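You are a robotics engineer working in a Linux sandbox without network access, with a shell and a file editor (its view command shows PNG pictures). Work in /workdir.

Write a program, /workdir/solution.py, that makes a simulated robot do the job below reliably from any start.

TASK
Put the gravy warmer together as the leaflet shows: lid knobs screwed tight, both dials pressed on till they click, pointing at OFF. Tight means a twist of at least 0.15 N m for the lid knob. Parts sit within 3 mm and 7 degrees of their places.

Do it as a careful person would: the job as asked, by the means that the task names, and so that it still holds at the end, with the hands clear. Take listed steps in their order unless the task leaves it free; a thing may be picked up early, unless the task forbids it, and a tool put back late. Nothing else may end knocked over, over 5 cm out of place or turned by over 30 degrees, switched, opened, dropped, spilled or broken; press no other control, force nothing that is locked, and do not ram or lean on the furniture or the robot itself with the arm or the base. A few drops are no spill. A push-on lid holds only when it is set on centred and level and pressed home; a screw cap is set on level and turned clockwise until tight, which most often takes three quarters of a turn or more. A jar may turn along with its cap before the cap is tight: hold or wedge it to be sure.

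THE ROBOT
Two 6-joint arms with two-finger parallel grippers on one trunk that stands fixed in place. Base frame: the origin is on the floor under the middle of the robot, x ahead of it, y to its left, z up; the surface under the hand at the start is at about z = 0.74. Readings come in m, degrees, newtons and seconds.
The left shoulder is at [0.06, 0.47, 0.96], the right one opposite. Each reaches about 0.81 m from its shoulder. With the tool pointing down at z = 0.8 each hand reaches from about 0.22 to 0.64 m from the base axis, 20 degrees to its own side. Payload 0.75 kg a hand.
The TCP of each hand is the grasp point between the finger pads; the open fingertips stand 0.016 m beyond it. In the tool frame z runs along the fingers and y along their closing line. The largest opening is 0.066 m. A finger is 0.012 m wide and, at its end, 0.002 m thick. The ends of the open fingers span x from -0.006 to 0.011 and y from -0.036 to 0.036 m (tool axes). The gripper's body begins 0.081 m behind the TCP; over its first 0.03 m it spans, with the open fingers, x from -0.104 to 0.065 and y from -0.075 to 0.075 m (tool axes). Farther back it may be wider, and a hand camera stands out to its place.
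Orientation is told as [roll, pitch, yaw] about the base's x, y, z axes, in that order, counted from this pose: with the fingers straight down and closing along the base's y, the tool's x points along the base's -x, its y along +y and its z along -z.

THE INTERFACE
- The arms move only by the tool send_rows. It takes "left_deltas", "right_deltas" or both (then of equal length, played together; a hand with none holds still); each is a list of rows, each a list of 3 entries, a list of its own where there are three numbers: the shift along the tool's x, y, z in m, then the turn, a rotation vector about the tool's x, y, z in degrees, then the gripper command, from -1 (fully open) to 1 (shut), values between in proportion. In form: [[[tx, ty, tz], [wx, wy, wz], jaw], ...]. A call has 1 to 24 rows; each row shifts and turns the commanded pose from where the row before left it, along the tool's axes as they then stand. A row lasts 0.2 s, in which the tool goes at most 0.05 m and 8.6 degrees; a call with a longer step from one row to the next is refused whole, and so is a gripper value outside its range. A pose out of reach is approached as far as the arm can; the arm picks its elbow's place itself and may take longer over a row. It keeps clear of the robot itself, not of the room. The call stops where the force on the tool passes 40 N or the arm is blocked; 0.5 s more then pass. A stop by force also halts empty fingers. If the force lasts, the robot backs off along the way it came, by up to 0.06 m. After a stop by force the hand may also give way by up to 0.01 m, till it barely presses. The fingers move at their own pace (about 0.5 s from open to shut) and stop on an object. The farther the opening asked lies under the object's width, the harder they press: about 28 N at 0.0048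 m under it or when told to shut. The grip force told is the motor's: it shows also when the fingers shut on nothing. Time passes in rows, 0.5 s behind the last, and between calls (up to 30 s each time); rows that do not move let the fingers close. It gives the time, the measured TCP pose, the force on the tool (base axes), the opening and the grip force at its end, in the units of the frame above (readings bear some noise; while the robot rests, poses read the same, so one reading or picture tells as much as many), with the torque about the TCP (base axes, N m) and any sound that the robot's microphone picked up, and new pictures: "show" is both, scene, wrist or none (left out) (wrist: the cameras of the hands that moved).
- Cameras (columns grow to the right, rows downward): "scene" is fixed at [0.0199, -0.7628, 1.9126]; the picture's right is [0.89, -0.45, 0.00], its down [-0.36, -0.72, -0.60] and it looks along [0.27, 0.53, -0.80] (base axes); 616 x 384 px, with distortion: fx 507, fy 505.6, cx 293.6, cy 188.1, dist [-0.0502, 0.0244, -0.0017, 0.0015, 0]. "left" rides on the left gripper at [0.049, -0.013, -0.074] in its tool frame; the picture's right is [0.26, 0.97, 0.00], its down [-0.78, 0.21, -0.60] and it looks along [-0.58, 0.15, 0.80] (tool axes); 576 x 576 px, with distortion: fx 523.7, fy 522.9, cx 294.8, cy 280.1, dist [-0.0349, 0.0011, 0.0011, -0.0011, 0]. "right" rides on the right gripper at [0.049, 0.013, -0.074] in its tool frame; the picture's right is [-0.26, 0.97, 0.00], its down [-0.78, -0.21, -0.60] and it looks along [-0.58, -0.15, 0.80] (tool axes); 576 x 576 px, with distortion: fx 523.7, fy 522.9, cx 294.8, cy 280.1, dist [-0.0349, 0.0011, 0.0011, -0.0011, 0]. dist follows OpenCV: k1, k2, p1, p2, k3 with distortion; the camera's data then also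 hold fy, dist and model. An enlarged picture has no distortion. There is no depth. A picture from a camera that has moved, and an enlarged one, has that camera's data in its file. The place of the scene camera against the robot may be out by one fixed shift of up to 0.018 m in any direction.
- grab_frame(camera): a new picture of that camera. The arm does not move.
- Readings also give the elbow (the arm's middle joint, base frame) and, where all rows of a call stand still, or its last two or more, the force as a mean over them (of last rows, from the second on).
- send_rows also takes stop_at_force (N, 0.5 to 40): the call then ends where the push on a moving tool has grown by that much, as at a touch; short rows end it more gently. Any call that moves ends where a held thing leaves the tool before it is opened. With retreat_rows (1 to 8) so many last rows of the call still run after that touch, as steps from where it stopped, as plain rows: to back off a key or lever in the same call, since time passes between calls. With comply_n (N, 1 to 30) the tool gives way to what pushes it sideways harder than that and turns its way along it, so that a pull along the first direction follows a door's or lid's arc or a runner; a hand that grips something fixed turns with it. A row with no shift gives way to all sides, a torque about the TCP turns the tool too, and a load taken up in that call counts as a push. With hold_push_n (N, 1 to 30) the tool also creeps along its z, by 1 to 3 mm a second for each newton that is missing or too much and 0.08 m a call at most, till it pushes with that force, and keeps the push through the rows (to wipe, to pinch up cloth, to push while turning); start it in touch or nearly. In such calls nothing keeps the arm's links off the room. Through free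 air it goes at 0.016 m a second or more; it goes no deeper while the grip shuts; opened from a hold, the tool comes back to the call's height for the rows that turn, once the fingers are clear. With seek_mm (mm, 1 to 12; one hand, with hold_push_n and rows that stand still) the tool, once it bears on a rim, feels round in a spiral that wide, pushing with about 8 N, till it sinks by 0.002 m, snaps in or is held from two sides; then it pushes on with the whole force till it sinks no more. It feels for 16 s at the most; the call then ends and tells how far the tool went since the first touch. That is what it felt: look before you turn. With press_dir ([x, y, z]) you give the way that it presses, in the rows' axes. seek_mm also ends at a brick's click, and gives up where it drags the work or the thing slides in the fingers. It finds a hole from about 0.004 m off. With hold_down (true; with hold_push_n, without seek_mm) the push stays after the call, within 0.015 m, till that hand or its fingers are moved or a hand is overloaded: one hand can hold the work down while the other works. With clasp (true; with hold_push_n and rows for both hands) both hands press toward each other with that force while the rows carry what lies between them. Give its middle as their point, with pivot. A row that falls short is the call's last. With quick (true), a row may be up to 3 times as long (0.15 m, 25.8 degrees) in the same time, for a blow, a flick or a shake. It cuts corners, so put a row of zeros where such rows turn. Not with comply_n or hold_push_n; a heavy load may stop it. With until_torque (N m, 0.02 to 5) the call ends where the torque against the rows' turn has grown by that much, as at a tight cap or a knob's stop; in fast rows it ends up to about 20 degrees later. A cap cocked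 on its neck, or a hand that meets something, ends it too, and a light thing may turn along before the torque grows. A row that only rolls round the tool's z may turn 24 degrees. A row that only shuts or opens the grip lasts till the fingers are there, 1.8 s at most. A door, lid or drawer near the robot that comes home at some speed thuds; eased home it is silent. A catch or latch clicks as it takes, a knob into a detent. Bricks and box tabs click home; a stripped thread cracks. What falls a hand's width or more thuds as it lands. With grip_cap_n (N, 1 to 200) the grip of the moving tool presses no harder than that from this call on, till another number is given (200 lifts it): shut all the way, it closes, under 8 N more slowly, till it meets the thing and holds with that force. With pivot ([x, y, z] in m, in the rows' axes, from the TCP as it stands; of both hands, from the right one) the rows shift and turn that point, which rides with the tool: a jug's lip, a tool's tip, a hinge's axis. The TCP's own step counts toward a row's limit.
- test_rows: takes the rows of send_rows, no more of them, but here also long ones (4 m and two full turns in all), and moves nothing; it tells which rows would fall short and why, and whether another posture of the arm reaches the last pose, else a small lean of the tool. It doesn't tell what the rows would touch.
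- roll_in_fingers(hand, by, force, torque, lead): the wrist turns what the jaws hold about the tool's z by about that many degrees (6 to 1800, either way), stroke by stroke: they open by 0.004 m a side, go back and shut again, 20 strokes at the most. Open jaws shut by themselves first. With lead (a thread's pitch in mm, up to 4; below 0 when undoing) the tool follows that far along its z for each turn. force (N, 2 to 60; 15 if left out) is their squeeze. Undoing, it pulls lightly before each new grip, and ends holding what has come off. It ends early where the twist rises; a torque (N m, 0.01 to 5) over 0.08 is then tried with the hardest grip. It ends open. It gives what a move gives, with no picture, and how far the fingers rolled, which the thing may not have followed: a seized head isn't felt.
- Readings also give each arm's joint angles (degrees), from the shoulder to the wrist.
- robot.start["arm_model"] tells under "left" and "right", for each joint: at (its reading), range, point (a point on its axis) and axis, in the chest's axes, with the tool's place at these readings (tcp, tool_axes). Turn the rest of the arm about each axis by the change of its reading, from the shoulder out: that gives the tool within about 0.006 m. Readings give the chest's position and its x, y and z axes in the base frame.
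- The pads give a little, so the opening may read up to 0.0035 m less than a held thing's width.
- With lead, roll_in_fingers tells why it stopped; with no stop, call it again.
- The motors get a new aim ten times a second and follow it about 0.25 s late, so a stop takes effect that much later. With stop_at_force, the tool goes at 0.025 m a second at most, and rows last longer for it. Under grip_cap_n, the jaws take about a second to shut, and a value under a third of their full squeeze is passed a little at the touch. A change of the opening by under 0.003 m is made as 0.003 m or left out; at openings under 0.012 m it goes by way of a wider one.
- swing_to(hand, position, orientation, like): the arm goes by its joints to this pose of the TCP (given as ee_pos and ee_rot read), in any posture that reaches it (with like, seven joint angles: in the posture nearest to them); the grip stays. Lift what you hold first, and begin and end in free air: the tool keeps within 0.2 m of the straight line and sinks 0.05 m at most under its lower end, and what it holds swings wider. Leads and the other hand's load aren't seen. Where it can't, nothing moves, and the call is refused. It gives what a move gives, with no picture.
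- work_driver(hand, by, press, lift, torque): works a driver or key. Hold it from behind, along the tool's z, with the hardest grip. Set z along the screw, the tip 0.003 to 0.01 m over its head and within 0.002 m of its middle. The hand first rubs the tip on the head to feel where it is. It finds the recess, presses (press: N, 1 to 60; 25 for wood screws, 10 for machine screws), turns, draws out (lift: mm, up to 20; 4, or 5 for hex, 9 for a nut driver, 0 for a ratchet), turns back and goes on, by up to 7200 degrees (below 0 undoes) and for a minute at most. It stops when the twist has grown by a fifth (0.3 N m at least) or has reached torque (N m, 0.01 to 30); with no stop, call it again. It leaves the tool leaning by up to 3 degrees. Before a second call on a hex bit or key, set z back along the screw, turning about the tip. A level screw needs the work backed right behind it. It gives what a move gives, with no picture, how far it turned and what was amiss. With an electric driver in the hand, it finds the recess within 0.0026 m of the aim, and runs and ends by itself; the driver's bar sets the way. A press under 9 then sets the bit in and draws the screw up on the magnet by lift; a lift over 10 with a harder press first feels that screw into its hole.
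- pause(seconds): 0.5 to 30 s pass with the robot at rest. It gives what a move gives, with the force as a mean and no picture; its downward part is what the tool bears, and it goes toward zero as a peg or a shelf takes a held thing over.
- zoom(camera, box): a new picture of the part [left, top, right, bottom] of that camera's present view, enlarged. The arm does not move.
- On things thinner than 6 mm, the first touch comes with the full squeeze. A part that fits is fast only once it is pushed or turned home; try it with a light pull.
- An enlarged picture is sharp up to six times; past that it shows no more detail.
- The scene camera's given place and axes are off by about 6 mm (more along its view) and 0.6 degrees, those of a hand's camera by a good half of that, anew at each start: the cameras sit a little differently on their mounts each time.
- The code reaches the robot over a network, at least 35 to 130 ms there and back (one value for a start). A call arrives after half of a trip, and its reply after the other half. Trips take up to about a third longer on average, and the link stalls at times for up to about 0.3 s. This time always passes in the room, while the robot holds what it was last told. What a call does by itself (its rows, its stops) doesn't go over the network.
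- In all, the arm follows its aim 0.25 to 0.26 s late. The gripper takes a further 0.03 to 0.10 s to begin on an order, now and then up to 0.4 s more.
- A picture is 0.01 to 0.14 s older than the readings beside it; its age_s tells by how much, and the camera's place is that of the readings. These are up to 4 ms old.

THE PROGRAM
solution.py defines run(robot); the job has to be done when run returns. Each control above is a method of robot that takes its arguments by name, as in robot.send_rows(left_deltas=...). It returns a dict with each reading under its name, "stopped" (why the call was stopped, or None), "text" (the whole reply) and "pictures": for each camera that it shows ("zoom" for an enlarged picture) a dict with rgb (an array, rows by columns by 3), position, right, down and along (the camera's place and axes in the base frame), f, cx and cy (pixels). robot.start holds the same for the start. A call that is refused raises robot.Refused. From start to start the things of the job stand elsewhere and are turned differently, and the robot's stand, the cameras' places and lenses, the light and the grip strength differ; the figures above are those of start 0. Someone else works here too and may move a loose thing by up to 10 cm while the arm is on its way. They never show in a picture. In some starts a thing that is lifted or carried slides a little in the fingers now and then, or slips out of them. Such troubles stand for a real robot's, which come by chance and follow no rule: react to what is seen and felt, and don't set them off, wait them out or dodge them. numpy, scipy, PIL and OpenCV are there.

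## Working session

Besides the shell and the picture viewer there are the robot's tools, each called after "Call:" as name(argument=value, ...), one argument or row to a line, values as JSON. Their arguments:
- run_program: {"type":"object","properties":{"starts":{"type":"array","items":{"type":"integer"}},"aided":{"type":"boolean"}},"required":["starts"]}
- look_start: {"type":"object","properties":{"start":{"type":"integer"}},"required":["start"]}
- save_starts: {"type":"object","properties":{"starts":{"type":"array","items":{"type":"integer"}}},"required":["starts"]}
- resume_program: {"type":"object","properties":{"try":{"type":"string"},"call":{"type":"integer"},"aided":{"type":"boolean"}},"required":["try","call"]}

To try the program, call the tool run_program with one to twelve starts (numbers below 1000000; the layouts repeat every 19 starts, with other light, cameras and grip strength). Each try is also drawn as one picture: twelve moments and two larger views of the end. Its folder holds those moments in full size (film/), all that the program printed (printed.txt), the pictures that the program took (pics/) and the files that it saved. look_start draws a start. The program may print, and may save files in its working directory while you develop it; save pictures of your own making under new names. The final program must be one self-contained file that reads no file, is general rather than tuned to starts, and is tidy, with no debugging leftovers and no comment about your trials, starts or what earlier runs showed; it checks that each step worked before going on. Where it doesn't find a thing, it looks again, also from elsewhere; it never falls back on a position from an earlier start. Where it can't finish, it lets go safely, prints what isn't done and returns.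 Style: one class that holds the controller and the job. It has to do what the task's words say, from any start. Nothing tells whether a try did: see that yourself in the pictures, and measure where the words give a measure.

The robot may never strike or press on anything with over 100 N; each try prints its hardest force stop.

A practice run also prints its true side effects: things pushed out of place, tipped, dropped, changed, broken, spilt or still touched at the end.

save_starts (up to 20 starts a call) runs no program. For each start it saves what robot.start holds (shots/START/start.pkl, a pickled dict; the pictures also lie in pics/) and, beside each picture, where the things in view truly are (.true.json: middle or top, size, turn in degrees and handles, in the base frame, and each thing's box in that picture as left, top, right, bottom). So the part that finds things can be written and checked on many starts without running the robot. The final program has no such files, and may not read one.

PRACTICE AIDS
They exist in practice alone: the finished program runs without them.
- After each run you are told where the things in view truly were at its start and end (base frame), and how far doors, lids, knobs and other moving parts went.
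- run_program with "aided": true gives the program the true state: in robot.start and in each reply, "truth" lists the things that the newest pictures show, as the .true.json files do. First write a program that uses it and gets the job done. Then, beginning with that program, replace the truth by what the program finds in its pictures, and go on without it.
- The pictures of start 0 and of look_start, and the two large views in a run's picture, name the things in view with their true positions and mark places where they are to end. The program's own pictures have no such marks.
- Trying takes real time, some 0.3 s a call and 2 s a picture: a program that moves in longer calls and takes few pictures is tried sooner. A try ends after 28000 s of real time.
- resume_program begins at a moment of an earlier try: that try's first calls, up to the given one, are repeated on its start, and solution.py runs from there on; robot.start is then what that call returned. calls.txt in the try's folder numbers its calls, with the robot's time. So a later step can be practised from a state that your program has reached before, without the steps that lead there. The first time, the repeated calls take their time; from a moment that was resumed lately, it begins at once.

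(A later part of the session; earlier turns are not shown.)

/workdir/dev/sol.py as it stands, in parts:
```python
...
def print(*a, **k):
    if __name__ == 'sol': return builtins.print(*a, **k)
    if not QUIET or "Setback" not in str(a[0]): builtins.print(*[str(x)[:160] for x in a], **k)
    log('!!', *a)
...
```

View /workdir/v/inc_a.png

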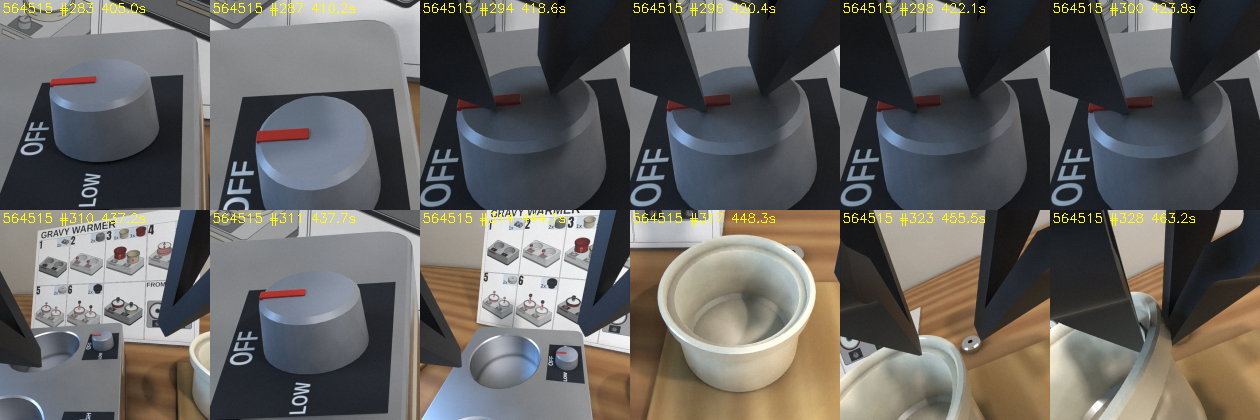

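View /workdir/v/inc_b.png

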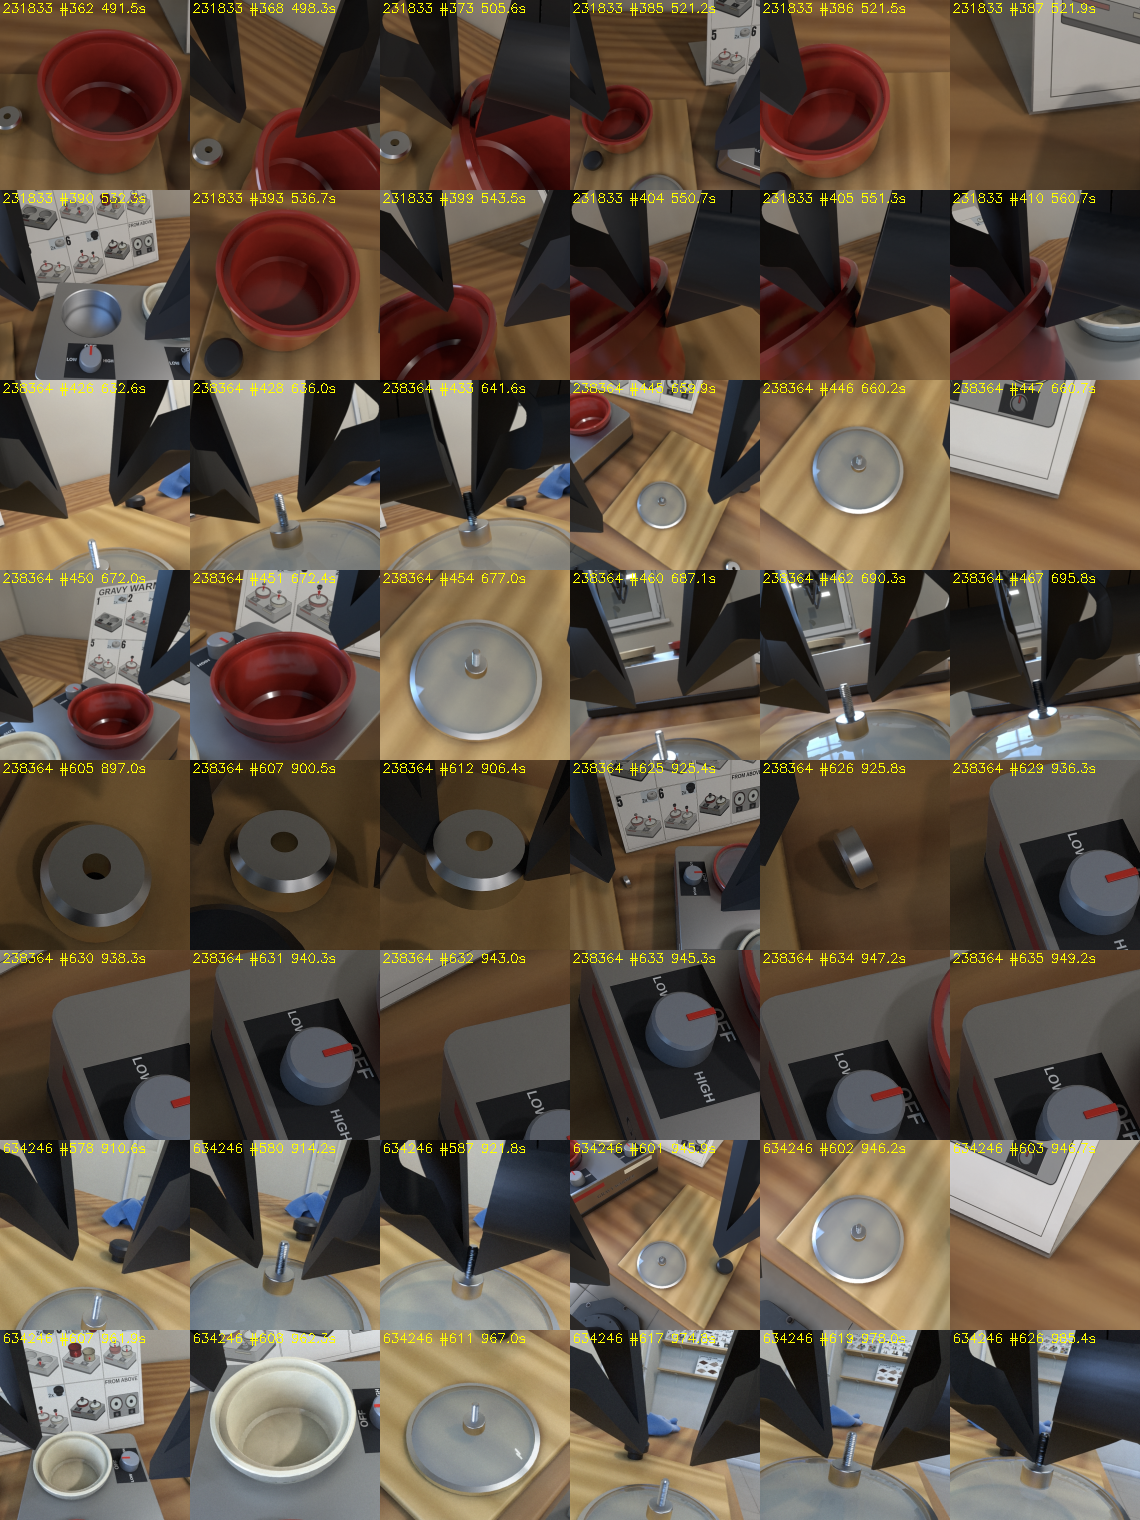

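```bash
cd /workdir && cat > dev/span.py <<'E'
import sys,glob,cv2,numpy as np
out,s,t0,t1,step,size,cols=sys.argv[1],sys.argv[2],*map(int,sys.argv[3:8])
d=sorted(glob.glob('/workdir/runs/*_start'+s))[-1]
fs=sorted(glob.glob(d+'/pics/*_zoom.png'),key=lambda f:int(f.split('/')[-1].split('_')[0]))
Z=[c for c in (l.split() for l in open(d+'/calls.txt')) if c[3]=='zoom']; ims=[]
for f,c in [(f,c) for f,c in zip(fs,Z) if t0<=float(c[1])<=t1][::step]:
    im=cv2.resize(cv2.imread(f)[::-1,::-1],(size,size),interpolation=cv2.INTER_AREA)
    cv2.putText(im,'#%s %ss'%(c[0],c[1]),(2,12),0,0.42,(0,255,255),1); ims.append(im)
print(len(ims)); ims+=[ims[0]*0]*(-len(ims)%cols)
cv2.imwrite(out,np.vstack([np.hstack(ims[i:i+cols]) for i in range(0,len(ims),cols)]))
E
python3 dev/span.py v/inc_c.png 634246 440 860 1 140 10; python3 dev/span.py v/inc_d.png 698917 1050 2000 2 140 10
```

```text
50
43
```

View /workdir/v/inc_c.png

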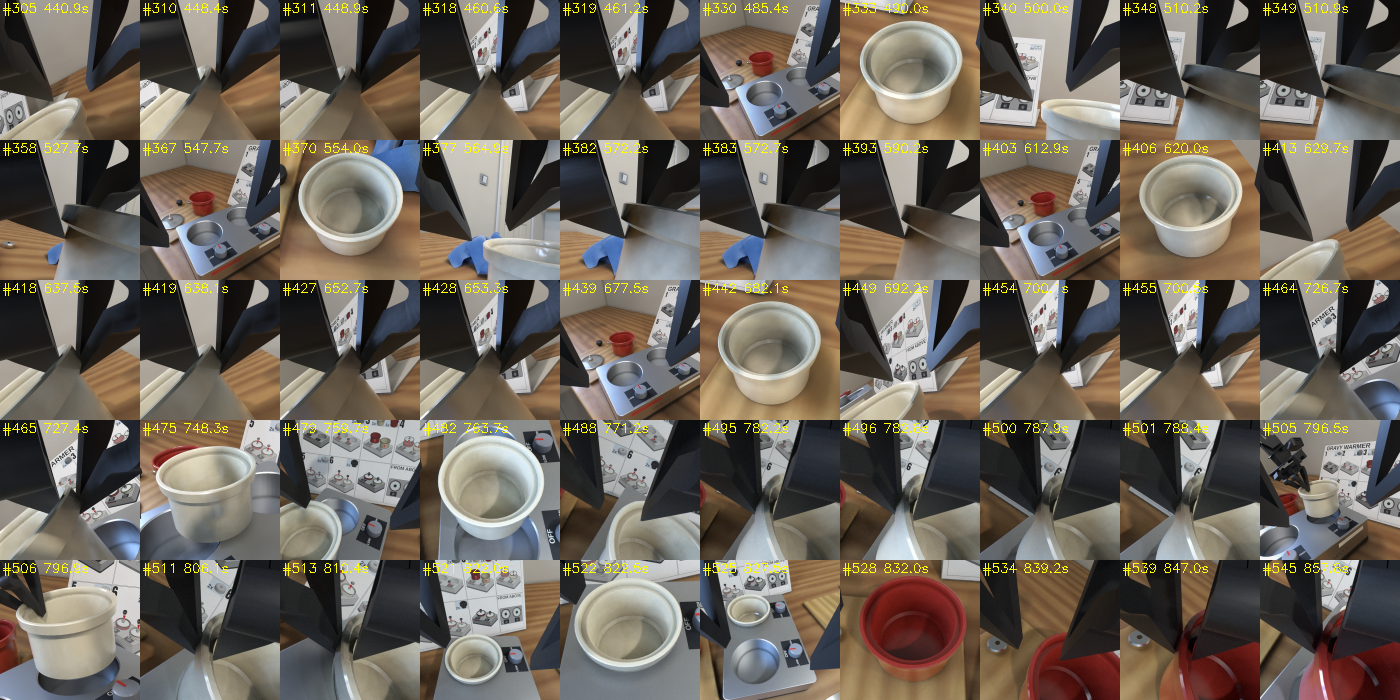

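View /workdir/v/inc_d.png

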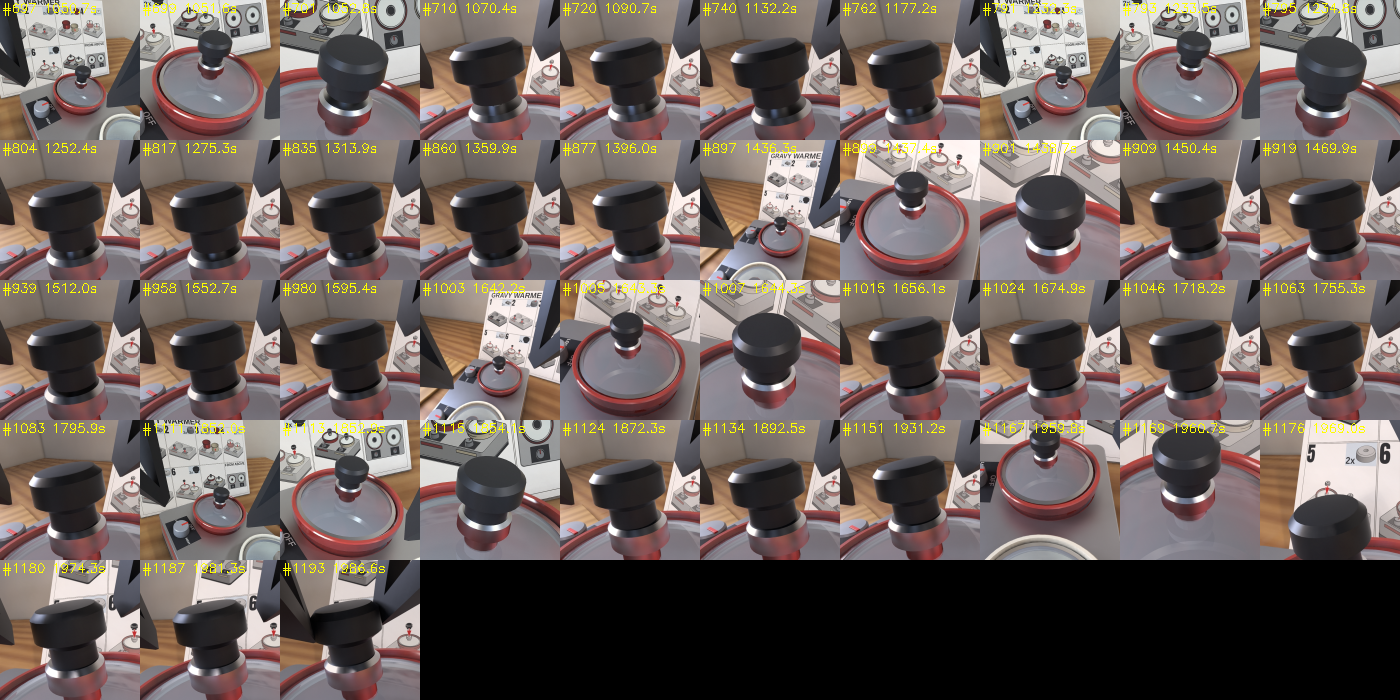

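```bash
cd /workdir && python3 - <<'E'
import numpy as np
T={565193:((463,-12,-16),[(397,30),(398,30),(398,30),(540,-9),(542,-8)],[(372,-60,-15),(516,-100,-15)]),
698917:((523,20,-172),[(601,8),(602,7),(452,-15),(453,-14),(453,-15)],[(588,100,-169)]),
581708:((409,70,-114),[(462,130),(462,128),(401,-8),(402,-7)],[(375,167,-114)]),
564515:((523,-66,12),[(443,-58),(444,-58),(445,-57),(591,-27),(591,-26),(590,-26)],[(464,-151,11),(611,-118,14)]),
634246:((480,162,-14),[(413,204),(413,203),(560,167),(559,167)],[(536,76,-15),(390,112,-17)]),
733294:((543,-52,-89),[(565,24),(566,23),(566,24),(567,-126),(569,-125)],[(471,22,-89)]),
238364:((446,126,169),[(515,90),(367,117),(515,89),(367,116),(368,117)],[(385,209,171),(532,181,170)]),
231833:((557,67,-109),[(604,130),(605,130),(554,-11),(554,-12)],[(516,161,-111),(466,20,-109)]),
639328:((527,52,0),[(453,77),(604,76),(603,77),(453,76),(452,76)],[(453,-18,0)]),
594318:((530,-3,-93),[(557,70),(559,70),(549,-80),(549,-78)],[(456,-75,-94)]),
786219:((423,-47,-176),[(499,-65),(350,-76),(500,-65),(349,-77)],[(494,27,-176),(344,18,-177)]),
766387:((466,44,155),[(525,-9),(389,53),(389,54),(526,-9)],[(563,76,157),(427,139,156)])}
for s,(w,P,D) in T.items():
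    f=lambda p:(complex(*p[:2])-complex(*w[:2]))*np.exp(-1j*np.radians(w[2]))
    off=lambda p,y:abs(f(p)-complex(75*np.sign(f(p).real),y))
    print(s,'stack mm',[round(float(off(p,23)),1) for p in P],'dial mm',[round(float(off(p,-71)),1) for p in D],'deg',[p[2]-w[2] for p in D])
E
cmp solution.py runs/037_start766387/solution.py && echo "solution.py is the tested file"
```

```text
565193 stack mm [0.8, 1.1, 1.1, 2.1, 2.6] dial mm [0.8, 1.0] deg [1, 1]
698917 stack mm [0.6, 1.7, 1.8, 1.3, 2.1] dial mm [1.0] deg [3]
581708 stack mm [1.7, 1.9, 1.5, 2.6] dial mm [0.5] deg [0]
564515 stack mm [2.2, 1.4, 2.1, 1.1, 2.0, 2.5] dial mm [0.4, 1.9] deg [-1, 2]
634246 stack mm [1.6, 0.6, 1.9, 1.1] dial mm [1.1, 0.7] deg [-1, -3]
733294 stack mm [0.7, 1.4, 1.4, 0.7, 2.3] dial mm [0.4] deg [0]
238364 stack mm [0.9, 1.2, 0.3, 2.0, 0.7] dial mm [1.4, 1.2] deg [2, 1]
231833 stack mm [0.9, 1.9, 0.5, 0.7] dial mm [1.7, 1.0] deg [-2, 0]
639328 stack mm [2.2, 2.2, 2.2, 1.4, 1.0] dial mm [1.4] deg [0]
594318 stack mm [0.7, 2.2, 0.9, 1.1] dial mm [1.2] deg [-1]
786219 stack mm [0.5, 0.9, 0.6, 2.0] dial mm [2.4, 1.0] deg [0, -1]
766387 stack mm [0.9, 2.0, 1.1, 1.8] dial mm [1.2, 1.5] deg [2, 1]
solution.py is the tested file
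```

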